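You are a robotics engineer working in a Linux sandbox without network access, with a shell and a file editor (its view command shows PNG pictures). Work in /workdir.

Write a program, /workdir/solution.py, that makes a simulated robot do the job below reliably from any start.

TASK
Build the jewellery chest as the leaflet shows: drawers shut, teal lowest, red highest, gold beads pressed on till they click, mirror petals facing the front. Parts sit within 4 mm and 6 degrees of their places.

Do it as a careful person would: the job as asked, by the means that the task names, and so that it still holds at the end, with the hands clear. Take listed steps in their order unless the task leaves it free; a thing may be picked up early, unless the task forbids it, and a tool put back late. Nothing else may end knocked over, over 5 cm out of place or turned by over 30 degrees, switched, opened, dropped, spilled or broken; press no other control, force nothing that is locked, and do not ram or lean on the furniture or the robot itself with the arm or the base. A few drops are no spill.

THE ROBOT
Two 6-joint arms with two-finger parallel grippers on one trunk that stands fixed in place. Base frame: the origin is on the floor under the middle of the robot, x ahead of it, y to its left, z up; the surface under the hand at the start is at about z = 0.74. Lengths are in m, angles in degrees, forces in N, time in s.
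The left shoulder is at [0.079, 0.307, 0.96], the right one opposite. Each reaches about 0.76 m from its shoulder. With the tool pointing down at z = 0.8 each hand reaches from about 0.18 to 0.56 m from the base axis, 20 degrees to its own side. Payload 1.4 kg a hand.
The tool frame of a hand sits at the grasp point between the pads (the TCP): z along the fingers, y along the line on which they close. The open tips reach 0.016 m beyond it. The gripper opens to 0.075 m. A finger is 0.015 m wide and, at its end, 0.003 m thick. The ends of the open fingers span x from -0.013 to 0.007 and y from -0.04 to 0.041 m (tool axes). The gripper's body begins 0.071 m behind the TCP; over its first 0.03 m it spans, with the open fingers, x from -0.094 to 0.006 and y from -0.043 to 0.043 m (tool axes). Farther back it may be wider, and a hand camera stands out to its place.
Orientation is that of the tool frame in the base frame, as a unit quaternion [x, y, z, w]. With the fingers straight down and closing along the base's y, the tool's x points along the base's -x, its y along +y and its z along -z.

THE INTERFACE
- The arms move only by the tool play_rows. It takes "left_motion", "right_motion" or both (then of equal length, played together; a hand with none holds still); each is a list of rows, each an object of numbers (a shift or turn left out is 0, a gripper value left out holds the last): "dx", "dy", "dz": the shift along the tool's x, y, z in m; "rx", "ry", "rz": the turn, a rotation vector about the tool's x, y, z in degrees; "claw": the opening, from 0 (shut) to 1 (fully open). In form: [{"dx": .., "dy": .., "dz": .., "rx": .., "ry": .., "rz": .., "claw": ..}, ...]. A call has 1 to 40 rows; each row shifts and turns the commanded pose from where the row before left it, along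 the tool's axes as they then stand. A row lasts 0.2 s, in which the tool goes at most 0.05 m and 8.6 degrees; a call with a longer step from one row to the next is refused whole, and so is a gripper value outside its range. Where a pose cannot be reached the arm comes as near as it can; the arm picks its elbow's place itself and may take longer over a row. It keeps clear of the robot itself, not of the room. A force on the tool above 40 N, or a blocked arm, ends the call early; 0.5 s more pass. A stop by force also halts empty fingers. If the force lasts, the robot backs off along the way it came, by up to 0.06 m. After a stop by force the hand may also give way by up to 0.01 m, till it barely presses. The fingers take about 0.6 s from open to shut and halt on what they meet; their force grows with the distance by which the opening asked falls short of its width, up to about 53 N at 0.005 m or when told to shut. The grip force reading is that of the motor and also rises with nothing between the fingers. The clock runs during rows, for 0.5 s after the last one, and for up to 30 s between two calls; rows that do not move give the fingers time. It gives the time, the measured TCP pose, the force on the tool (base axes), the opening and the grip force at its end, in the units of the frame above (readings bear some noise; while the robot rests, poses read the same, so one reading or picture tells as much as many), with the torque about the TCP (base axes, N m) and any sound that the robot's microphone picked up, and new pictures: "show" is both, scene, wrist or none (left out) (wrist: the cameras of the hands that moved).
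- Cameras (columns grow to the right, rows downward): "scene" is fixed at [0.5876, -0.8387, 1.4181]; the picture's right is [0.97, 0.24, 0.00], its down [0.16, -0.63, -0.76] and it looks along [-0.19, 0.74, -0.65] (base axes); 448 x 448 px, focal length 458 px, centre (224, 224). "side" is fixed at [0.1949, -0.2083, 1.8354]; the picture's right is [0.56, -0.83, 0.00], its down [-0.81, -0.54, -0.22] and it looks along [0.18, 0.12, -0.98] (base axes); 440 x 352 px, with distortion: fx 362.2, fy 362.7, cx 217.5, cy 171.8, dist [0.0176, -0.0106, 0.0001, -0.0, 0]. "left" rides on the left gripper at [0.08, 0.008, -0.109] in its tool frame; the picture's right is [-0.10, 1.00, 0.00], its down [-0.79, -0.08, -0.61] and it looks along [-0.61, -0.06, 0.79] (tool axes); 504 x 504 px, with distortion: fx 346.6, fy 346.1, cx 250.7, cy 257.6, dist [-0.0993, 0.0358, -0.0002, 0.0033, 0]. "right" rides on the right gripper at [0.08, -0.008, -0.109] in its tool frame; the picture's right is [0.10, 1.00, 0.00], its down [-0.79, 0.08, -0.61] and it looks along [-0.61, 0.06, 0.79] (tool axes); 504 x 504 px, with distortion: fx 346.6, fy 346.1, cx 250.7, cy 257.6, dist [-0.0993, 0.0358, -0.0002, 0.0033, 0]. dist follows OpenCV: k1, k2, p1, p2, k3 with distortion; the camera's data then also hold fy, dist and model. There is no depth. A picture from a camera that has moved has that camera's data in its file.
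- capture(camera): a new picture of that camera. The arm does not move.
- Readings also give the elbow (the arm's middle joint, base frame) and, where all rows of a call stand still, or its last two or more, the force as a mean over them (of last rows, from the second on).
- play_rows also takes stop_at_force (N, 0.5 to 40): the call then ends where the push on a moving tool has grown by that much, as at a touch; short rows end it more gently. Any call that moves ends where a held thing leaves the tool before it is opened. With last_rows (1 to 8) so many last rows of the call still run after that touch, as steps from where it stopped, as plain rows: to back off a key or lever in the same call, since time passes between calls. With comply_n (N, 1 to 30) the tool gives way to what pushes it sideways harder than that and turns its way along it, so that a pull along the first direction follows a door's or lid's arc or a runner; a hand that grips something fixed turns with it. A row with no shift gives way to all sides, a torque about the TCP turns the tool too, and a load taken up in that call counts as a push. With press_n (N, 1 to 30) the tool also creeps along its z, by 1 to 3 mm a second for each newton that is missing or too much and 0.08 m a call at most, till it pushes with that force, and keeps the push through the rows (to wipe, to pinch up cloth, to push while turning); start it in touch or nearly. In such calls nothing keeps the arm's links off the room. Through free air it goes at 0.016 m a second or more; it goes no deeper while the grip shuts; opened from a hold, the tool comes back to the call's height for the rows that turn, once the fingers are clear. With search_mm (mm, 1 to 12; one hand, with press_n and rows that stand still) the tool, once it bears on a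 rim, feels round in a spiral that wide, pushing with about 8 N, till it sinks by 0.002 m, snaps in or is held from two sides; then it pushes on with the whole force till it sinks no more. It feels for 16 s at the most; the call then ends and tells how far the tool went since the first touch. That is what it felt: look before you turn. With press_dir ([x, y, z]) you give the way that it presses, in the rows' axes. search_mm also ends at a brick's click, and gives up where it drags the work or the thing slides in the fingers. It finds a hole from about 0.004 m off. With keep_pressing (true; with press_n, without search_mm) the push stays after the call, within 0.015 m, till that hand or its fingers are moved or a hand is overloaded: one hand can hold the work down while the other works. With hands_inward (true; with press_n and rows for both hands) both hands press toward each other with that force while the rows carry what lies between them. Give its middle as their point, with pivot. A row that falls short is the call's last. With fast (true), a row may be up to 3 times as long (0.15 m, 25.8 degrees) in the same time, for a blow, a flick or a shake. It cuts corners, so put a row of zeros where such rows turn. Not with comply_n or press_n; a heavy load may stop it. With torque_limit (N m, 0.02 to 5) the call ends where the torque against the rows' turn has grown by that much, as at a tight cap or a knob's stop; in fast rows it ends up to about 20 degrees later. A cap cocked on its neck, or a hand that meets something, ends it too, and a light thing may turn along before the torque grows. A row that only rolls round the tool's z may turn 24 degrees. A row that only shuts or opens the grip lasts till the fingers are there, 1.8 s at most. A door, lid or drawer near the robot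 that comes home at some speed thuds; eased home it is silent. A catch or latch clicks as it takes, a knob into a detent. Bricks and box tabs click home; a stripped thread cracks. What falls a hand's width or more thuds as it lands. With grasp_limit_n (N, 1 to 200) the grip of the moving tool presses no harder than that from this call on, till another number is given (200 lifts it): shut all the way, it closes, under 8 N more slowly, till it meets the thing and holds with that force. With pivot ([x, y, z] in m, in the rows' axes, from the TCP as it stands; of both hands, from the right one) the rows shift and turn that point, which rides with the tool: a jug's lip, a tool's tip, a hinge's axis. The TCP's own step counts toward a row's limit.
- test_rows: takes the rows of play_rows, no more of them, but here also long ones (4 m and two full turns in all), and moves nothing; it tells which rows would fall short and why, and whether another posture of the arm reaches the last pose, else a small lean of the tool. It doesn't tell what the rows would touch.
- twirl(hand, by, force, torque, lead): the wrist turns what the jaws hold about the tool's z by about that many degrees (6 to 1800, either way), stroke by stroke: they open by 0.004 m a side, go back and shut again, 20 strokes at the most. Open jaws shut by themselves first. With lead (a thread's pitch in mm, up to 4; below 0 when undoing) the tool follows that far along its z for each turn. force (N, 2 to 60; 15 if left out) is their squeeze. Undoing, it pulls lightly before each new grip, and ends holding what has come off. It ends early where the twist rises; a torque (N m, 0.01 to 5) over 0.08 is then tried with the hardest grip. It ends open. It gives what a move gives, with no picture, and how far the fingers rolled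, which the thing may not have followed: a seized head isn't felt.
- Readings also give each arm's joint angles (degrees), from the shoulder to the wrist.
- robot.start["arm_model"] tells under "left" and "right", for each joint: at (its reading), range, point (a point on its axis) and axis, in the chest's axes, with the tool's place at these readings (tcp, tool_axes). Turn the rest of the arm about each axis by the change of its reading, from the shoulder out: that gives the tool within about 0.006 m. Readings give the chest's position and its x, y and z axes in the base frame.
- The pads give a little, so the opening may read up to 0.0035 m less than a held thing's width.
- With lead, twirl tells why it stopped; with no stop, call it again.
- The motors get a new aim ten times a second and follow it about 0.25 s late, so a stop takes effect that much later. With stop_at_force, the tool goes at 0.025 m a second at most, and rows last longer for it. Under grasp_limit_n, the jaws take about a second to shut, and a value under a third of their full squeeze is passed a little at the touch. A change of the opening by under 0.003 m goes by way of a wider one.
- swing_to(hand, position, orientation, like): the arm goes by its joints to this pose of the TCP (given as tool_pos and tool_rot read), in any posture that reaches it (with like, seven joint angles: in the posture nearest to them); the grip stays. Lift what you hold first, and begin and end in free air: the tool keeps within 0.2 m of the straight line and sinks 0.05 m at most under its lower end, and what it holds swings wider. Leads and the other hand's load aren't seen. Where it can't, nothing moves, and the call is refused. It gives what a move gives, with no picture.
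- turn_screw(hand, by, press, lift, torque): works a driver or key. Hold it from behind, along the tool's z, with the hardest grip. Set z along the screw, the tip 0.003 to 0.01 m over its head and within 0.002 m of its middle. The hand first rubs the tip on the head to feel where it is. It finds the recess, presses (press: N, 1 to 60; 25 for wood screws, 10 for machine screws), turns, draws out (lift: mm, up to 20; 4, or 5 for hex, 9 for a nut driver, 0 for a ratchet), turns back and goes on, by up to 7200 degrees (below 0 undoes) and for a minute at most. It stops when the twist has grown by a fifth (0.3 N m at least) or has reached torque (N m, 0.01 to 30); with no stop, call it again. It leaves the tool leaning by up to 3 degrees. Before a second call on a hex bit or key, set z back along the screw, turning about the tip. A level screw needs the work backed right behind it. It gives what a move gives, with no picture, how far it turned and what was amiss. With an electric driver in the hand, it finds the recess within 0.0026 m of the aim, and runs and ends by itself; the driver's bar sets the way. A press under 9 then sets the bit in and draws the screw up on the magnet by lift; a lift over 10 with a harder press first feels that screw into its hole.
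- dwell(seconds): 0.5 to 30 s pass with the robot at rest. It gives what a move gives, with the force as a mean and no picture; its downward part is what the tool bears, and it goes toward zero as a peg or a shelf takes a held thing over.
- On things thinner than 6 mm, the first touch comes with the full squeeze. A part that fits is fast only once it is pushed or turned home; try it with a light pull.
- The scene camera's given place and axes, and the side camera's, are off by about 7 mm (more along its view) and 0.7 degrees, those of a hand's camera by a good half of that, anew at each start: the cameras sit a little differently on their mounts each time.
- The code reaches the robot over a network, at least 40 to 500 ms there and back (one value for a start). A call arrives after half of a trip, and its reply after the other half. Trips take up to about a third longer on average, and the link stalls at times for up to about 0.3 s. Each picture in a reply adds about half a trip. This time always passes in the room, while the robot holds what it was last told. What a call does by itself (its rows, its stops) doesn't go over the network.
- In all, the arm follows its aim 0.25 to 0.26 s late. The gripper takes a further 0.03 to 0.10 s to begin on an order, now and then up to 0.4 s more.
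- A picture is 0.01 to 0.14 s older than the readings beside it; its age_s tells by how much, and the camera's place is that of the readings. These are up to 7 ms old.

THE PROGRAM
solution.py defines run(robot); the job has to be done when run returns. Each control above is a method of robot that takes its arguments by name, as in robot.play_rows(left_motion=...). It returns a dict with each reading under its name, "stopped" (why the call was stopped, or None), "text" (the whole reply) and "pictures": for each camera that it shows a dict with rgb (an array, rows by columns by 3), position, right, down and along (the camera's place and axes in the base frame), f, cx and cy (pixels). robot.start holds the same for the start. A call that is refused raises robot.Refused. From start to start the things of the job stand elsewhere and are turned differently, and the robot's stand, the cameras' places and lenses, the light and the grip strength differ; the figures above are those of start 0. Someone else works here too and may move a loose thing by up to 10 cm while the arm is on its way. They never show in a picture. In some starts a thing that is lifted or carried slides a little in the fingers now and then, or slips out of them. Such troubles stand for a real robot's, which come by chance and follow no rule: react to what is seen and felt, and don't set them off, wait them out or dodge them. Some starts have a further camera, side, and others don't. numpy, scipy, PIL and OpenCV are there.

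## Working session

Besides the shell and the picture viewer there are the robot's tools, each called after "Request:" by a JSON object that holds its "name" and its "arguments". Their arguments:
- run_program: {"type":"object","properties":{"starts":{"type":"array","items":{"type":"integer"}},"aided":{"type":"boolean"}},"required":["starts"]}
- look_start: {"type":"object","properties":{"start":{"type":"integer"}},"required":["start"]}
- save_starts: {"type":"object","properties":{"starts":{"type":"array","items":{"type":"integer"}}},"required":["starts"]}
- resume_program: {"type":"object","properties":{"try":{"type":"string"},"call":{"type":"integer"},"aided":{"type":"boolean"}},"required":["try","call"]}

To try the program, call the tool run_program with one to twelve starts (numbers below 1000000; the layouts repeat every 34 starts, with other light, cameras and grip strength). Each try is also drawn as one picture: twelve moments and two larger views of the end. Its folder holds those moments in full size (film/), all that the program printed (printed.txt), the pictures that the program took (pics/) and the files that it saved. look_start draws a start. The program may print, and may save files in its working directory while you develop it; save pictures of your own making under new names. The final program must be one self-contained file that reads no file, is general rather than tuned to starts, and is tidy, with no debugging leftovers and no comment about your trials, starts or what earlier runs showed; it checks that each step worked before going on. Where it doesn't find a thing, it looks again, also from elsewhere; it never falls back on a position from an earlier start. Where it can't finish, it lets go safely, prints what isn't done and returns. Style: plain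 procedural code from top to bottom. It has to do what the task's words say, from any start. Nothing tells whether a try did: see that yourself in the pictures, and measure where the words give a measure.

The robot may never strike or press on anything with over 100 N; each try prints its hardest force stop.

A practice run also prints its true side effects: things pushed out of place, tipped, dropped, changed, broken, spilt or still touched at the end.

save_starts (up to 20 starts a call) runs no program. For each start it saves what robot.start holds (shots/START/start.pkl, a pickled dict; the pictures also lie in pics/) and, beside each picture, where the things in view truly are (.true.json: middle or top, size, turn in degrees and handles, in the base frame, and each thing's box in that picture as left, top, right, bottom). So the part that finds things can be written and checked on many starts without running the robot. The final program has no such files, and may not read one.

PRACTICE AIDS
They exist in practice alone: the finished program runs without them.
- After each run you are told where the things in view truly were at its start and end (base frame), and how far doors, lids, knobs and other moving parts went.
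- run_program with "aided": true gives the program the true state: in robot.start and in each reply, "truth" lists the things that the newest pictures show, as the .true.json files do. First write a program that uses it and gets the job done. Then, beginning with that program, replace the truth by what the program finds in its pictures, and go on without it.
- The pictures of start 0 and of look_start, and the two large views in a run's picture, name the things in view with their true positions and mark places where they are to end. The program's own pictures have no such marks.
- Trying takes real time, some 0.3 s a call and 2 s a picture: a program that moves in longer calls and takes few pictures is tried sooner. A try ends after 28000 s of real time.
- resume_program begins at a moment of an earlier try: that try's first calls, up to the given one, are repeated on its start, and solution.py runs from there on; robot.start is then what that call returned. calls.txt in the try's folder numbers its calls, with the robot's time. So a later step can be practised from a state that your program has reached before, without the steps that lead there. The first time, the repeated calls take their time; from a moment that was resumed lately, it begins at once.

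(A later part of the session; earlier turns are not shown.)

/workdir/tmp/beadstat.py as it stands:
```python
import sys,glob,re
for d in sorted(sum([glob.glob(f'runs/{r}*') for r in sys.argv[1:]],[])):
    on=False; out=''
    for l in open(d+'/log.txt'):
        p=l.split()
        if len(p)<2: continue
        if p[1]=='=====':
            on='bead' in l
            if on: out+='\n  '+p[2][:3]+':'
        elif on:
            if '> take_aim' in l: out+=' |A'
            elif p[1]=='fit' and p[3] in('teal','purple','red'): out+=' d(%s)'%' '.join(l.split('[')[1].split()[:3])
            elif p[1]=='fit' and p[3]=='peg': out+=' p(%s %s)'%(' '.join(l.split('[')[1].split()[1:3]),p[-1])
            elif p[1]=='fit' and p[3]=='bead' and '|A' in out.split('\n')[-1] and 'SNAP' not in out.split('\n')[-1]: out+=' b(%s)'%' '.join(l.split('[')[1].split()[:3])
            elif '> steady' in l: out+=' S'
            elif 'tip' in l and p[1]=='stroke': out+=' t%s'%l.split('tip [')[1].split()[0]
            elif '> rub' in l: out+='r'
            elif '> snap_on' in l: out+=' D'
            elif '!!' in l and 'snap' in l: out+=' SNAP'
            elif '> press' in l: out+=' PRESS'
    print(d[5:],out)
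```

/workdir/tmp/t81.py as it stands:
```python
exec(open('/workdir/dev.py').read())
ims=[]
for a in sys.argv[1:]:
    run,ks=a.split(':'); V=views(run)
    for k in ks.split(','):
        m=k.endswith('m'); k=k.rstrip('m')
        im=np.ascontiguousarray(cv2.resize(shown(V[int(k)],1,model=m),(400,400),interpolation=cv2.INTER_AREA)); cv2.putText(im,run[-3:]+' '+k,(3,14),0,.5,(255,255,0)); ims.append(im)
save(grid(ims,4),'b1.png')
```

```bash
cd /workdir && W=150 ./lg 044_start303 "===== first bead" 100 | grep -v "look#\|fit"; python tmp/beadstat.py 044 2>&1 | tail -45 | cut -c1-170
```

```text
848 ===== first bead
848 plan first bead 0.9s [('right', 6, 0, 11, -0.6, 0.0, -0.8, 17)] 
848 > pick first bead
  870 claw right 0.00 -> 16.60
872 > put first bead T[-49 0 38.5 0 -90 0]
 896 > take_aim first bead T[-49 0 38.5 0 -90 0]
 902 > peck first bead T[-49 0 38.5 0 -90 0] 2
  912 stroke r from [-6.4 0.2 -0.1] tip [4.4 0 -2.9] F [-2.2, 0.4, 1.4]
  917 stroke r from [-5.5 0.4 0.3] tip [4.4 0.5 -3.6] F [-2.6, -0.1, 0.6]
  917 pecked [-5.2 0.5 -3.7 -0.3 0.8 0.4]
 917 < peck False 
 922 > take_aim first bead T[-49 0 38.5 0 -90 0]
 925 > peck first bead T[-49 0 38.5 0 -90 0] 3
  932 stroke r from [-6.1 -0.3 -0.4] tip [6.7 -0.2 -1.2] F [-2.6, -0.8, 1.3]
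  937 stroke r from [-6.1 0.1 -0.3] tip [0.6 -1.6 -6.9] F [-4.2, -1.3, 1.2]
  941 stroke r from [-5.9 0 0.6] tip [6.9 -1.5 -1] F [-3.4, -0.5, 1.7]
  941 pecked [-2.6 -0.9 -1.2 -0.2 0.4 0]
 941 > snap_on first bead [1 0 0]
  941 shove 5.00
  942   push [0.2 -0.6 -0.5 -0.2 0.2 0.4] lead [5.6 0.5 -1.6 -0.2 0.4 -0.1] F [-7.7, -1.9, 7.0]
  943   push [0.6 -0.8 -0.8 -0.5 0.5 0.5] lead [8.8 0.9 -1.2 0.2 0 -0.4] F [-10.6, -1.0, 8.2]
 943 < snap_on False 
 948 > take_aim first bead T[-49 0 38.5 0 -90 0]
 951 > peck first bead T[-49 0 38.5 0 -90 0] 4
  960 stroke r from [-5.6 0.6 -0.1] tip [4.9 0.6 -3.3] F [-3.1, -0.3, -0.1]
  968 stroke r from [-5.9 -0.4 -0.2] tip [9.8 0.8 1] F [-1.9, -0.4, 0.5]
  968 pecked [0.3 0.5 1 0 0.1 0]
 968 > snap_on first bead [1 0 0]
  968 shove 5.00
  968   push [1.4 -1.2 -1.3 -0.2 0.9 0.1] lead [4.4 1.2 -0.8 -0.2 -0.3 0.2] F [-1.7, -0.6, -0.9]
  969   push [1.9 -1.4 -1.7 -0.7 1.2 0.5] lead [8.7 1.7 0.1 0.4 -1 -0.2] F [-4.3, 0.2, 2.7]
 969 < snap_on False 
 972 > set_down first bead
   999 claw right 30.60 -> 30.50
1001 < put False cpu 12.9
1001 > find first bead
 1007 > study_bead right first bead
044_start282 
  fir: |A d(1.7 0.4 -0.1) p(0.3 0.2 0.60) d(1.7 -0.1 0) b(-0.1 0 0.3) b(-0.8 -0.1 0.1) SNAP t7.9 D
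  sec: |A d(-0.6 -0.3 0.4) p(0.4 0.4 0.77) d(1.7 0 0) b(-1.4 1.8 0.9) b(-3.9 -2.5 -0.9) S p(-0.3 -0.1 0.88) t8.3 D SNAP
  thi: |A d(-0.3 -1.1 0.7) d(0.8 0.2 0.2) d(1.7 -0.2 0.8) b(-4.6 0 -1.8) b(0 0 0) S p(-1.4 0.3 0.80) t8 D SNAP
044_start284 
  fir: |A d(0.1 0.5 1) p(0.7 -0.8 0.62) d(1.5 0.4 -0.1) b(-0.1 0.4 0.5) b(-2.1 -0.3 0.1) t7.3 D SNAP
  sec: |A d(0.8 0.2 0.6) p(0 0.4 0.84) d(0.4 -0.1 0) b(-0.7 1 -0.4) b(-1 -0.8 0) S p(0 0 0.84) t9.5 D SNAP
  thi: |A d(0.1 -1.2 0.5) d(1.6 -0.6 0.2) d(0.7 -0.1 0.1) b(-5.2 0.6 -0.3) b(0 0 0) S p(-1.5 0.2 0.94) t7.3 D SNAP
044_start287 
  fir: |A d(2.3 -0.3 0) p(-0.1 0.5 0.57) d(1.7 -1.1 0.4) b(0 0.4 -0.2) b(-0.6 -0.1 0.2) t7.7 D SNAP PRESS SNAP
  sec: |A d(1.1 0.2 0.4) p(0.8 0.5 0.63) d(0.9 -0.7 0.3) b(-0.4 0.7 0.7) b(-0.8 -0.1 -0.3) S p(0.3 -0.1 0.66) t7.5 D SNAP PRESS S
  thi: |A d(-0.2 -1.2 0.5) p(0.6 -0.4 0.81) d(1.2 -0.4 0.1) b(0 0 0) b(-3.4 -0.9 -1.2) S p(-0.8 0.1 0.70) t7.4 D SNAP
044_start288 
044_start292 
  fir: |A d(0.5 -0.2 0) p(-0.2 0.6 0.63) d(1.7 -1.1 0.5) b(-0.1 0.7 1.3) b(-2.9 0 -0.4) t1.1 t7.3 D SNAP
  sec: |A d(0.2 0.5 0.2) p(0 0.2 0.83) d(1.2 -0.1 0.1) b(0 -0.2 -0.2) b(-1.4 -0.2 -0.6) S p(0.4 0 0.83) t3.5 t3.2 |A d(2.1 -1.2 0.2) p(0 0.5 0.74) d(1.1 -0.7 0.3) b(-0.2 
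  thi: |A d(-0.5 -1.6 0.4) p(0.4 -0.4 0.90) d(0.8 -0.8 0.2) b(0 0 0) b(-1.9 0 -1.2) S p(0.3 0.1 0.86) t9.4 D SNAP
044_start293 
  fir: |A d(1.5 0.3 0) p(-0.1 0.3 0.66) d(2.1 -0.7 0.2) b(-0.1 0.2 0.5) b(-1.4 -0.1 -0.1) t7 D SNAP
  sec: |A d(-0.1 0.3 0.4) p(0 0.2 0.85) d(1.6 -0.2 0.1) b(0.1 0.1 -0.6) b(-2.7 -0.7 -0.7) S p(-0.4 0.1 0.84) t8.2 D SNAP
  thi: |A d(0.6 -0.3 1.2) p(0.1 -0.5 0.88) d(1.1 -0.8 0.2) b(-0.3 0.1 0.6) b(-2.1 -0.8 0.2) S p(-0.2 0.2 0.90) t8.2 D SNAP
044_start294 
  fir: |A d(2.5 0.2 0.6) p(0 -0.2 0.47) d(2 -0.8 0.3) b(-0.1 0 0.3) b(-1.3 -0.1 0) t6.3 t0.3 |A d(1.6 0 0.9) p(-0.3 -0.4 0.58) d(1.9 -0.8 0.2) b(0 0 0) b(-0.1 -0.2 0.3) t
  sec: |A d(1.5 -0.3 0.3) p(0 0.7 0.79) d(1.2 -1 0.3) b(-0.2 0.3 0) b(-1.3 -0.3 -0.5) S p(-0.5 0.1 0.66) t8.3 D SNAP
  thi: |A d(-0.7 -0.6 0.8) d(1.4 -0.2 0.1) d(0.8 0.3 -1) b(-5.1 0.8 -0.1) b(0 0 0) S p(-2.1 0.6 0.86) t2.9 t3 |A d(1.9 0.4 1) d(1.1 -0.1 0.2) d(2.2 -0.1 0.6) b(0 0 0) b(0
044_start297 
  fir: |A d(2.1 -0.1 -0.2) p(0 0.4 0.52) d(2.3 0 0) b(-0.1 0.3 0.9) b(0 -0.4 0.4) SNAP t7.8 D
  sec: |A d(-0.1 0.3 0.4) p(0.6 0.2 0.63) d(1.4 -0.2 0.1) b(-0.5 0.8 1.2) b(-4.1 -1.1 -0.8) S p(0.6 0.1 0.58) t2.4 t8 D SNAP
  thi: |A d(0 -0.2 1) p(0.1 -0.6 0.84) d(0.8 1.6 -0.1) b(-0.3 -0.1 0.6) b(0 0 0) S p(-0.5 0 0.84) t9 D SNAP
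044_start298 
  fir: |A d(0.7 -0.8 0) p(-0.1 0.5 0.70) d(1 -0.8 0.2) b(-0.1 0 1.4) b(-3.2 -0.3 -0.2) t7.9 D |A d(-5.4 -1.8 0.2) p(-1 0.5 0.72) d(-6.4 -0.6 0.1) b(0 0.1 -0.3) b(1.3 -0.4
  sec: |A d(0.3 -0.5 0.3) p(0.2 0.3 0.88) d(1.7 -0.6 0.2) b(0.1 -0.1 -0.4) b(-4.2 -1.1 -1.3) S p(0.2 0 0.85) t7.7 D SNAP SNAP
  thi: |A d(0.1 -1.5 0.2) p(0 -0.4 0.90) d(0.9 0 0.2) b(-0.3 0 0.6) b(-3.7 -0.4 -1.7) S p(-2.4 -0.1 0.90) t8.4 D SNAP
044_start301 
  fir: |A d(1.8 0 0) p(0.3 0.3 0.57) d(1.2 -0.3 0.1) b(-0.1 -0.4 1.2) b(-1.3 0 -0.2) t7.5 D SNAP
  sec: |A d(-1 -0.3 0.2) p(0.6 0.2 0.77) d(0.9 -0.4 0.2) b(0 0.1 0) b(-4.4 -1.2 -1.1) S p(0.1 -0.1 0.77) t9.5 D SNAP SNAP
  thi: |A d(-0.2 -1 0.6) d(0.9 0.3 0.1) d(1.6 -0.1 0.7) b(0 0 0) b(0 -0.1 -0.1) |A d(0.4 -1.4 0.7) p(-0.1 -0.6 0.86) d(0.8 0.4 0.1) b(-0.5 -0.3 1) b(-3.3 -0.6 -1.4) S p(-
044_start303 
  fir: |A d(-0.8 0.5 -0.3) p(0.6 0.5 0.63) d(-1.2 -0.3 0.1) b(0 1.3 1) b(-1 -0.1 0.1) t4.4 t4.4 |A d(2.1 0.5 0.3) p(0 0 0.00) d(2.1 -0.6 0.2) b(-0.1 -1.2 -1.8) b(-1.4 -0.
  sec: |A d(-2.3 0 0.3) p(1.3 0.2 0.77) d(0.1 -0.1 0) b(-0.1 0.1 0.4) b(-4.4 -0.7 -0.3) S p(-0.5 -0.1 0.72) t8.7 D SNAP
  thi: |A d(-1 -0.7 0.1) p(0.7 0.1 0.83) d(0.7 -0.3 0.2) b(0 0 -0.1) b(-3.2 -1 -0.4) S p(0.4 -0.1 0.81) t8 D SNAP
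044_start305 
  fir: |A d(1.3 -0.8 0) p(0 0.3 0.56) d(0.4 -1.1 0.4) b(0 0.3 -0.2) b(-0.3 -0.1 0.1) t8.6 D SNAP
  sec: |A d(1.1 -0.9 0.2) p(0.3 0.5 0.72) d(1.4 -1 0.3) b(-0.3 0 1.2) b(-1.9 -0.3 -0.2) S p(-0.2 0.1 0.69) t7.7 D SNAP PRESS S
  thi: |A d(0 -2 0.7) d(0.9 -1.4 0.3) d(1.7 -0.3 1.1) b(-3.7 0.3 -0.3) b(-0.8 -0.1 -0.4) S p(-3.9 0.3 0.78) SNAP t8.2 D
```

```bash
cd /workdir && for f in runs/04[234]*/log.txt; do awk -v r=${f:5:12} '/=====/{j=$3} /push/{p=$0} /pecked/{k=$0} /< snap_on False/{print r,j,k,p}' $f; done | tr -s ' ' | cut -c1-210; echo; for f in runs/044*/log.txt; do awk -v r=${f:14:3} '/=====/{j=$3} /> snap_on/{s=1;n=0} /push/{if(s){n++;p=$0}} /> let_go/{if(s&&n)print r,j,n,p; s=0} /< snap_on False/{s=0}' $f; done | tr -s ' ' | cut -c1-160
```

```text
042_start234 second 1183 pecked [-1.9 0.1 0 -0.3 -0.3 -0.1] 1186 push [2.4 -0.6 -0.8 -0.9 0.3 0.5] lead [10.9 1.1 -1.5 0.7 -0.1 -0.5] F [-11.9, -1.1, 7.5]
043_start249 second 915 pecked [-3.1 -0.2 -1.4 -0.7 0.2 -0.1] 918 push [1.5 -0.8 -1 -1 0.3 -0.4] lead [11.1 1.4 -1.4 1.1 0.1 0.9] F [-10.4, 0.2, 3.2]
043_start249 third 1079 pecked [-2.9 0.7 -2.7 -0.9 0.5 0.4] 1083 push [6.1 -0.8 -6 -0.8 1.2 0.4] lead [10.8 1.1 9.1 1.3 -2 -0.6] F [-6.6, 0.5, 3.8]
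043_start249 third 1142 pecked [0.9 1.7 2.1 -0.2 -0.4 0.3] 1144 push [12.6 1 8.1 0.4 -1.5 -0.5] lead [2.3 -1.4 -13 -0.8 2.4 0.8] F [-13.3, -2.3, 4.5]
043_start252 third 885 pecked [-3.8 0 -1.2 -0.4 0 0.1] 889 push [3.9 0.6 -1.5 -0.6 0.2 0.4] lead [11 -1 -0.7 0.7 0.2 -0.3] F [-8.8, -1.5, 2.1]
043_start256 third 1144 pecked [-3.3 -1.1 -0.8 -0.4 0.2 0.1] 1148 push [3.3 1.6 -0.2 -0.3 -0.1 0.2] lead [11.1 -2.7 -3.1 0.3 0.5 -0.2] F [-7.7, -1.5, 1.9]
043_start266 third 895 pecked [0 1.5 0.7 -0.2 -0.3 0.1] 898 push [6.4 0 -4.2 -0.3 0.9 0.2] lead [7.2 -0.6 2.4 -0.1 -0.7 0.1] F [-7.2, -0.9, 3.0]
044_start298 first 697 pecked [-1.6 -0.1 0.1 0 -0.1 0.1] 699 push [0.8 -0.4 -0.7 -1.2 0.7 0.3] lead [9.1 0.1 -2.2 1 -0.3 -0.1] F [-7.8, -1.5, 7.4]
044_start298 first 716 pecked [-0.1 1.3 0.6 -0.2 -0.1 -0.1] 718 push [1.1 -0.1 -0.5 -1.2 0.6 0.5] lead [9 -0.3 -2.3 1 -0.2 -0.3] F [-9.6, -1.9, 5.9]
044_start298 first 735 pecked [-1.6 -0.4 -1.6 -0.2 0.3 0.2] 738 push [2 0.3 -4.2 -0.8 1.1 0.7] lead [9.5 -0.9 3.4 0.6 -1 -0.8] F [-4.1, 0.3, 1.2]
044_start303 first 941 pecked [-2.6 -0.9 -1.2 -0.2 0.4 0] 943 push [0.6 -0.8 -0.8 -0.5 0.5 0.5] lead [8.8 0.9 -1.2 0.2 0 -0.4] F [-10.6, -1.0, 8.2]
044_start303 first 968 pecked [0.3 0.5 1 0 0.1 0] 969 push [1.9 -1.4 -1.7 -0.7 1.2 0.5] lead [8.7 1.7 0.1 0.4 -1 -0.2] F [-4.3, 0.2, 2.7]

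282 second 1 937 push [1.3 -0.4 0 0 -0.1 -0.3] lead [5.7 0.6 -3 -0.7 0.4 0.5] F [-2.6, -0.6, 3.2]
282 third 1 1048 push [1.6 0.2 0 -0.2 0 0] lead [5.4 0 -3.1 -0.6 0.3 0.2] F [-1.6, -1.0, 1.8]
284 first 2 855 push [2 -0.5 0.3 -1.4 0.7 0.1] lead [7.8 -0.5 -3.7 1.2 -0.5 0] F [-8.3, -4.8, 4.1]
284 second 1 931 push [1.4 0.1 -0.3 0 0 0] lead [5.6 0.1 -2.5 -0.8 0.2 0.2] F [-1.7, -2.6, 2.3]
284 third 1 1039 push [1.5 0.5 0.5 -0.5 -0.1 -0.2] lead [5.5 -0.4 -3.8 -0.3 0.4 0.4] F [-1.8, -0.7, -0.6]
287 first 2 904 push [1.3 -0.1 -0.5 -0.9 0.6 0.2] lead [9.2 -0.1 -2.1 0.7 -0.2 0.2] F [-10.7, -1.0, 8.0]
287 second 1 1009 push [1.9 0.1 -1 -0.5 0.4 0.1] lead [4.8 0.2 -1.7 -0.2 0.2 0.1] F [0.1, 0.1, 2.8]
287 third 1 1155 push [1.7 -0.1 -0.3 -0.2 0.1 0] lead [5.2 0.6 -2.4 -0.5 0.3 0.3] F [-4.6, -1.1, 1.4]
292 first 1 890 push [1.1 0.1 0.3 -0.4 0 0] lead [4.9 -0.3 -3.1 0 0.5 0.3] F [-5.2, -1.5, 3.8]
292 second 1 1006 push [1.6 -0.1 0.2 -0.5 0.1 -0.1] lead [5.1 0.3 -3 -0.2 0.4 0.3] F [-5.3, -0.1, 2.7]
292 third 1 1092 push [1.9 -0.2 -0.3 -0.3 0 -0.1] lead [5 0.7 -2.5 -0.4 0.4 0.3] F [-5.0, -1.5, 2.8]
293 first 1 865 push [0.9 -0.1 0.4 -0.3 0.3 0.1] lead [5.1 -0.3 -3.4 -0.2 0.3 0.2] F [-2.9, 0.4, 1.2]
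293 second 1 960 push [1.7 0.2 -0.2 -1 0.1 -0.2] lead [5 -0.1 -2.7 0.3 0.4 0.4] F [-5.9, -1.0, 1.9]
293 third 1 1047 push [1.4 0.1 0.2 -0.1 0 -0.1] lead [5.3 0.2 -3.4 -0.6 0.4 0.3] F [-5.5, -2.2, 2.3]
294 first 1 1159 push [1.3 0 0.2 -0.7 0.3 0.3] lead [6.9 2.5 -0.4 1 -0.6 0] F [-4.2, -2.0, 2.7]
294 second 1 1248 push [1.2 0.1 -0.1 -0.5 0 0] lead [6.5 1.9 -0.8 0.8 -0.1 0.2] F [-1.5, -1.2, 1.6]
294 third 1 1450 push [1.9 0 0 -0.2 -0.1 0.1] lead [4.8 0.5 -3 -0.5 0.5 0.1] F [-5.6, -2.4, 3.4]
297 second 1 919 push [1.3 -0.6 0.1 -0.4 0 0] lead [6.4 2.4 -1 0.7 -0.1 0.3] F [-3.2, -1.7, 2.5]
297 third 2 1000 push [4.5 0.3 0.1 -0.2 0.2 0.1] lead [5.2 0.1 -3 -0.5 0.2 0.1] F [-4.2, -0.8, 1.6]
298 first 1 846 push [1.4 -0.2 0.6 -0.7 0.2 0.3] lead [4.5 -0.1 -3.5 0.2 0.4 0] F [-3.2, 0.0, 2.5]
298 second 3 922 push [2.1 -0.1 -0.4 -0.9 0 -0.2] lead [11.2 1.7 0.3 1.7 -0.3 0.6] F [-7.5, -0.9, 2.3]
298 third 1 1008 push [1.6 0 0.2 -0.2 0 0] lead [5.1 0.4 -3.2 -0.6 0.4 0.2] F [-3.8, -0.5, 0.7]
301 first 1 878 push [1.4 -0.3 0.4 -0.2 0 0] lead [4.5 0 -3.3 -0.4 0.5 0.3] F [-5.7, -1.0, 2.9]
301 second 2 962 push [2 -0.4 -0.6 -1.2 0.2 -0.1] lead [10.3 2 0.3 1.8 -0.5 0.3] F [-7.2, -1.5, 2.7]
301 third 1 1090 push [2.1 0.2 -0.5 -0.1 0.1 0.2] lead [4.6 0.2 -2.5 -0.6 0.3 0.1] F [-1.6, -0.8, 1.7]
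303 first 2 1089 push [3.2 -1 -1 -0.5 0.6 0.4] lead [7.3 1.3 -0.9 0.3 -0.2 -0.1] F [-5.8, -0.8, 5.5]
303 second 1 1176 push [1.7 -0.7 -0.3 -0.6 -0.1 0.1] lead [6.7 3.1 1 0.8 -0.2 0.2] F [-6.2, -0.3, 4.2]
303 third 1 1264 push [1.6 -0.4 -0.2 -0.2 0 0.1] lead [6.5 2.8 0.9 0.5 -0.3 0.1] F [-2.7, 0.7, 1.5]
305 first 1 1021 push [1.4 0.2 0.4 -0.6 0.1 0.3] lead [4.5 -0.3 -3.1 0.1 0.5 0] F [-8.4, -0.3, 5.6]
305 second 1 1104 push [1.3 -0.1 0.2 -0.5 0.1 0.1] lead [4.9 0.3 -2.9 -0.1 0.4 0.2] F [-3.0, -1.4, 1.6]
```

```bash
cd /workdir && W=140 ./lg 044_start294 "===== back" 70 | awk '/===== top/{exit}1'; W=140 ./lg 044_start305 "===== back" 12
```

```text
229 ===== back panel
229 plan back panel 2.3s [('left', -24, 0, 95, 0.3, 0.0, -1.0, 5), ('right', 24, 0, 52, -1.0, 0.0, -0.0, 5), ('left', -24, 0, 14, 0.3, 0.0, 
229 > pick back panel
 243 look#21 l  [0 -0.1 -0.2 -0.1 -0.1 -0.2]
 243 fit 21 back [0 0 -0.1 -0.1 0.1 -0.2] 0.83
  248 claw left 0.00 -> 4.30
250 > hand_over back panel
 268 look#22 r  [-0.2 -0.1 1.9 0 0.2 0.1]
 268 fit 22 back [-0.2 0.2 1.7 -0.4 -0.6 -0.5] 0.96
 277 look#23 r  [-0.5 -0.6 0.3 0.2 0 0.1]
 277 fit 23 back [-0.8 0 -0.6 0 0 -0.3] 0.71
  283 claw right 0.00 -> 4.40
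  286 claw left 26.30 -> 26.30
288 > hand_over back panel
 307 look#24 l  [0.1 1.1 0.8 0.4 -0.2 0.1]
 307 fit 24 back [-0.2 0.6 -2 -0.5 -0.4 0.7] 0.88
 317 look#25 l  [0.2 1.6 0.4 -0.3 0.1 -0.1]
 317 fit 25 back [-1.1 0.3 0.1 -0.4 -0.6 0.3] 0.61
  323 claw left 0.00 -> 4.60
  326 claw right 26.40 -> 26.40
328 > hand_over back panel
 346 look#26 r  [1.5 -0.7 -1.3 0 0.3 0.1]
 346 fit 26 back [1.6 1 1.6 0.8 -0.7 0.2] 0.79
 354 look#27 r  [0.2 -0.7 -0.3 0.1 0.1 0.1]
 354 fit 27 back [-2.3 3.4 1.1 -0.7 0.3 -0.8] 0.70
  365 claw right 0.00 -> 4.30
  368 claw left 26.60 -> 26.50
370 > put back panel T[37 0 22 0 0 90]
 389 > take_aim back panel T[37 0 22 0 0 90]
  389 look#28 r  [-3.3 -2.8 -2.2 -0.1 -0.1 0]
  389 fit 28 plinth [1.6 1 0.6 -0.2 0.2 0.1] 0.82
  398 look#29 l  [1.3 1.4 -0.6 -0.1 0 0.2]
  398 fit 29 plinth [1.5 0.4 -0.2 0 0.1 -0.2] 0.90
  398 fit 28 29 back [0.9 6.4 6.4 -0.1 -0.2 0.8] 0.79
 398 > peck back panel T[37 0 22 0 0 90] 2
  415 stroke r from [1.2 0.9 5.4] tip [1.4 1.7 -0.3] F [1.5, -0.2, 4.5]
  415 > rub right [0 0 -1] -3
  431 stroke r from [1.1 0.1 5.9] tip [0.9 0.5 -0.5] F [-1.5, -0.9, 2.8]
  431 > rub right [0 0 -1] -3
  434 pecked [1.1 1.2 14.2 0.9 -0.4 -0.2]
 434 < peck False 
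 442 > take_aim back panel T[37 0 22 0 0 90]
  442 look#30 r  [-2.2 -1.8 -1.6 -0.1 -0.1 0]
  442 fit 30 plinth [1 0.3 0.2 0 0.1 -0.5] 0.49
  451 look#31 l  [-0.3 -0.2 -0.4 -0.1 0 0.1]
  451 fit 31 plinth [-0.4 0.1 0 0 -0.1 -0.1] 0.76
  451 fit 30 31 back [-0.2 -6.6 -2 -0.9 -0.3 -0.4] 0.83
 451 > peck back panel T[37 0 22 0 0 90] 3
  467 stroke r from [1.4 1.2 7.3] tip [1.7 1.1 -1.8] F [3.3, 0.6, 3.9]
  467 > rub right [0 0 -1] -3
  476 stroke r from [-1.3 -0.1 5.7] tip [-1.3 0.1 -1.9] F [0.9, -0.8, 4.9]
  476 > rub right [0 0 -1] -3
  495 stroke r from [1.2 1.2 7.5] tip [0.9 1.9 -2.3] F [-3.8, -2.0, 3.8]
  495 > rub right [0 0 -1] -3
  498 pecked [0.9 4.3 12.7 0.7 -0.4 0.1]
 498 < peck False 
 506 > take_aim back panel T[37 0 22 0 0 90]
  506 look#32 r  [-2.2 -1 -1.3 0.1 -0.2 0.2]
  506 fit 32 plinth [0.3 0.7 0.8 -0.3 0.1 0.1] 0.86
  510 look#33 l  [-1.5 -1 -0.5 0 -0.1 -0.3]
  510 fit 33 plinth [-0.5 0.1 -0.1 0 -0.1 -0.3] 0.88
  510 fit 32 33 back [-0.8 2 0.7 -0.1 0.4 0] 0.81
 510 > peck back panel T[37 0 22 0 0 90] 4
  523 pecked [-2.1 -0.4 16.8 -0.1 0.4 0.2]
 523 < peck False 
526 < put False cpu 7.2
526 plan back panel 1.0s [('right', -3, 0, 91, 0.7, -0.0, -0.7, 4)] 
526 > put back panel T[37 0 22 0 0 90]
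 534 > take_aim back panel T[37 0 22 0 0 90]
  534 look#34 r  [-0.5 -1.1 -0.5 0 -0.3 0]
232 ===== back panel
232 plan back panel 1.8s [('right', 0, 0, 95, -0.9, 0.0, -0.5, 5), ('left', -24, 0, 14, -0.7, 0.0, 0.7, 5), ('right', 0, 0, 95, 0.5, 0.0, -0
232 > pick back panel
 252 look#20 r  [-1.5 1.6 -0.8 -0.1 -0.1 0]
 252 fit 20 back [0 -0.1 0.1 0 0.2 -1.4] 0.59
  256 claw right 0.00 -> 4.30
259 > hand_over back panel
 268 look#21 l  [3 1.6 1.6 -0.4 0.3 -0.1]
 268 fit 21 back [-4.1 1.3 0.1 0.2 -0.2 0.5] 0.88
 279 look#22 l  [-1.5 0 -0.7 0.3 -0.4 0.1]
 279 fit 22 back [1.2 -0.8 -0.1 0.2 -0.2 -0.1] 0.88
  286 claw left 0.00 -> 4.20
```

```bash
cd /workdir && W=140 ./lg 044_start284 "===== first short" 150 | grep -v "push\|look#\|claw\|shove"
```

```text
1057 ===== first short petal
1057 plan first short petal 1.9s [('left', -1, 0, 44, 0.3, 0.0, -1.0, 5), ('right', 6, 0, -4, -0.9, 0.0, 0.5, 5), ('left', 0, 0, 25, 1.0, 0.
1057 > pick first short petal
 1067 fit 69 short [0.4 -0.5 -0.2 -0.1 -0.2 -1] 0.92
1078 > hand_over first short petal
 1094 fit 70 short [0.6 2 -0.6 0 -0.5 -0.3] 0.95
 1100 fit 71 short [-0.4 0 0.1 0.1 0.6 -0.4] 0.70
1112 > hand_over first short petal
 1131 fit 72 short [1 -2.9 0.4 -0.1 0.2 0.5] 0.71
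 1138 fit 73 short [0.7 -0.8 -0.2 -1.2 0.1 -0.5] 0.72
1147 > put first short petal T[20.5 -36.5 152.5 0 0 -90]
 1158 > take_aim first short petal T[20.5 -36.5 152.5 0 0 -90]
  1158 fit 74 top [0.6 1 0.5 0.3 -0.1 0.7] 0.67
  1166 fit 75 top [0.7 -1.2 0 0 0 0.3] 0.83
  1166 fit 74 75 short [1 1.6 0.6 1 0.3 -0.8] 0.75
 1166 > peck first short petal T[20.5 -36.5 152.5 0 0 -90] 2
  1174 stroke l from [0.3 0.8 5.8] tip [-0.8 -0.5 -9.6] F [-0.2, -0.7, 0.5]
  1174 pecked [-0.8 -0.5 0.9 -0.1 0.1 0.2]
 1174 > drive first short petal T[20.5 -36.5 152.5 0 0 -90] 0
1182 > seat first short petal T[20.5 -36.5 152.5 0 0 -90]
 1182 fit 76 top [0.7 -0.7 0 0 0 0.3] 0.86
 1182 fit 76 short [0 0.1 -2.5 0.7 0.3 0.3] 0.67
 1182 inspect 0.30 [0 0.1 0.3 0.7 0.3 0.3]
1182 ===== second short petal
1182 plan second short petal 1.1s [('left', 0, -4, 31, 0.0, 0.5, -0.9, 26)] 
1182 > pick second short petal
 1199 fit 77 short [1.2 0.1 0.1 -0.1 -0.2 -0.3] 0.83
1211 > put second short petal T[20.5 36.5 152.5 0 0 -90]
 1223 > take_aim second short petal T[20.5 36.5 152.5 0 0 -90]
  1223 fit 78 top [0.6 0 -0.4 0 0.1 0.3] 0.90
  1229 fit 79 top [0.6 -1.1 -0.1 0 0 0.3] 0.86
  1229 fit 78 79 short [-0.4 -1.1 1.9 0.2 -6.8 0.2] 0.60
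 1229 > peck second short petal T[20.5 36.5 152.5 0 0 -90] 2
  1233 pecked [2.7 -2.5 52.8 -2.1 -6.3 -0.3]
 1233 < peck False 
 1242 > take_aim second short petal T[20.5 36.5 152.5 0 0 -90]
  1242 fit 80 top [0.5 0.4 0 0 0 0.1] 0.90
  1246 fit 81 top [0.7 -1.1 -0.2 0.1 0 0.4] 0.76
  1246 fit 80 81 short [0.2 1.7 -1.3 0.9 3.9 -0.1] 0.60
 1246 > peck second short petal T[20.5 36.5 152.5 0 0 -90] 3
  1256 stroke l from [-0.1 -1 6.4] tip [-0.4 -0.2 -5.8] F [1.8, -0.6, 1.5]
  1256 pecked [-0.4 -0.2 4.7 -0.1 -0.2 0]
 1256 > drive second short petal T[20.5 36.5 152.5 0 0 -90] 0
1266 > seat second short petal T[20.5 36.5 152.5 0 0 -90]
 1266 fit 82 top [0.5 -1.3 -0.2 0.1 0 0.5] 0.76
 1266 fit 82 short [-0.1 0 -1 0.1 0.1 0.6] 0.62
 1266 inspect 0.42 [-0.1 0 0.4 0.1 0.1 0.6]
1266 ===== tall petal
1266 plan tall petal 1.6s [('right', -7, 0, 51, 1.0, 0.0, -0.3, 5), ('left', 1, 0, -7, -0.3, 0.0, 1.0, 5), ('right', 7, 0, 51, -1.0, 0.0, -0
1266 > pick tall petal
 1286 fit 83 tall [0.1 -0.2 0 -0.1 0 -0.2] 0.61
1292 > hand_over tall petal
 1305 fit 84 tall [-0.5 0.7 0.7 0.5 0.2 0.4] 0.80
 1312 fit 85 tall [0.1 0.5 -1.2 -0.5 1.2 0.2] 0.82
1323 > hand_over tall petal
 1340 fit 86 tall [1.8 -0.1 -2.7 0 0.4 -1.3] 0.90
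 1348 fit 87 tall [0.5 -0.2 0.1 0.7 -0.3 -0.3] 0.89
1361 > put tall petal T[20.5 0 152.5 0 0 -90]
 1380 > take_aim tall petal T[20.5 0 152.5 0 0 -90]
  1380 fit 88 top [0.3 1.5 0.7 0.2 -0.2 0.2] 0.95
  1384 fit 89 top [0.6 0.5 0.1 -0.1 0 0.3] 0.87
  1384 fit 88 89 tall [1.6 -2.3 0.8 -0.6 0.6 0.3] 0.90
 1384 > peck tall petal T[20.5 0 152.5 0 0 -90] 2
  1392 stroke r from [-0.3 0.9 6] tip [0.8 5 -0.1] F [-0.1, -0.1, 1.7]
  1392 > rub right [0 0 -1] -3
  1403 stroke r from [-0.1 -0.2 5] tip [1.6 3.4 -0.4] F [1.2, 0.2, 2.8]
  1403 > rub right [0 0 -1] -3
  1406 pecked [0.5 4.6 9.9 1.4 -1.2 1.1]
 1406 < peck False 
 1411 > take_aim tall petal T[20.5 0 152.5 0 0 -90]
  1411 fit 90 top [0.5 0 -0.2 0 0 -0.3] 0.93
  1416 fit 91 top [1.3 -0.2 0.3 0 0 -0.2] 0.70
  1416 fit 90 91 tall [-0.5 0.9 -0.1 1 0.1 -0.1] 0.82
 1416 > peck tall petal T[20.5 0 152.5 0 0 -90] 3
  1426 pecked [4.3 2.1 38.3 0.7 -1.1 0]
 1426 < peck False 
 1431 > take_aim tall petal T[20.5 0 152.5 0 0 -90]
  1431 fit 92 top [-1.1 1.1 -0.2 0 -0.1 -0.3] 0.97
  1434 fit 93 top [1.9 2.1 0.1 0 0 0] 0.76
  1434 fit 92 93 tall [-0.2 0.8 0.2 0.9 0.2 0] 0.84
 1434 > peck tall petal T[20.5 0 152.5 0 0 -90] 4
  1450 stroke r from [1.1 1.1 8.5] tip [0 1.1 -9.8] F [-0.5, -0.4, 0.5]
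  1450 pecked [0 1.1 0.7 0.2 0 0.1]
 1450 > drive tall petal T[20.5 0 152.5 0 0 -90] 0
1459 > seat tall petal T[20.5 0 152.5 0 0 -90]
 1459 fit 94 top [0.1 -0.4 -0.1 0 0 -0.5] 0.75
 1459 fit 94 tall [-0.1 -0.3 -5.6 1.1 -0.2 -0.3] 0.78
 1459 inspect -0.95 [-0.1 -0.3 -1 1.1 -0.2 -0.3]
```

```bash
cd /workdir && grep -A6 "1229 > peck\|1416 > peck" runs/044_start284/log.txt | cut -c1-260; grep -A8 "510 > peck" runs/044_start294/log.txt | cut -c1-200; grep -B6 -A3 "travel FAILED" runs/044_start305/log.txt | cut -c1-200; python tmp/t81.py 044_start284:78,79,80,81,88,89,90,91
```

```text
 1229 > peck second short petal T[20.5 36.5 152.5 0 0 -90] 2
  1232 stroke l [3.7 -1.2 30.4 -2.1 -6.8 -0.2] 
  1233 pecked [2.7 -2.5 52.8 -2.1 -6.3 -0.3]
 1233 < peck False 
 1240 stroke l [5.1 -2 54.5 -3.8 -11.7 -0.3] 
 1242 > take_aim second short petal T[20.5 36.5 152.5 0 0 -90]
  1242 look#80 l  [0.5 0.7 -0.9 -0.3 0.1 -0.1]
--
 1416 > peck tall petal T[20.5 0 152.5 0 0 -90] 3
  1419 stroke r [0.8 -0.7 -2.9 -0.1 0.3 0] 
  1422 stroke r [-0.1 -0.7 -5.5 -0.4 0.3 -0.1] 
  1424 stroke r [1.9 1.1 6.2 0.4 -0.6 -0.1] 
  1426 pecked [4.3 2.1 38.3 0.7 -1.1 0]
 1426 < peck False 
 1430 stroke r [-0.6 -0.9 3 -0.1 0 0] 
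 510 > peck back panel T[37 0 22 0 0 90] 4
  513 stroke r [1.4 -0.7 0.5 0 -0.5 0] 
  515 stroke r [0.2 -0.6 -1.2 0.2 0.1 -0.2] 
  518 stroke r [0.8 0.9 -0.5 0 -0.2 -0.2] 
  521 stroke r [0.2 1 3.1 0.1 0.2 0.2] 
  523 stroke r [-1.5 -0.3 -4.2 -0.1 0.4 0.2] 
  523 pecked [-2.1 -0.4 16.8 -0.1 0.4 0.2]
 523 < peck False 
526 < put False cpu 7.2
  320 stroke r [1.7 2.1 5.4 0.2 -0.5 -0.1] 
  322 stroke r [0.2 0.5 -1.8 0.2 0 0.1] 
  324 claw right 0.00 -> 4.10
 324 > let_go left 26.20
  327 claw left 26.20 -> 26.10
329 > put back panel T[37 0 22 0 0 90]
 329 travel FAILED left
329 < put False 
329 plan back panel 0.9s [('right', 0, 0, 94, 0.5, 0.0, -0.9, 4)] 
329 > put back panel T[37 0 22 0 0 90]
```

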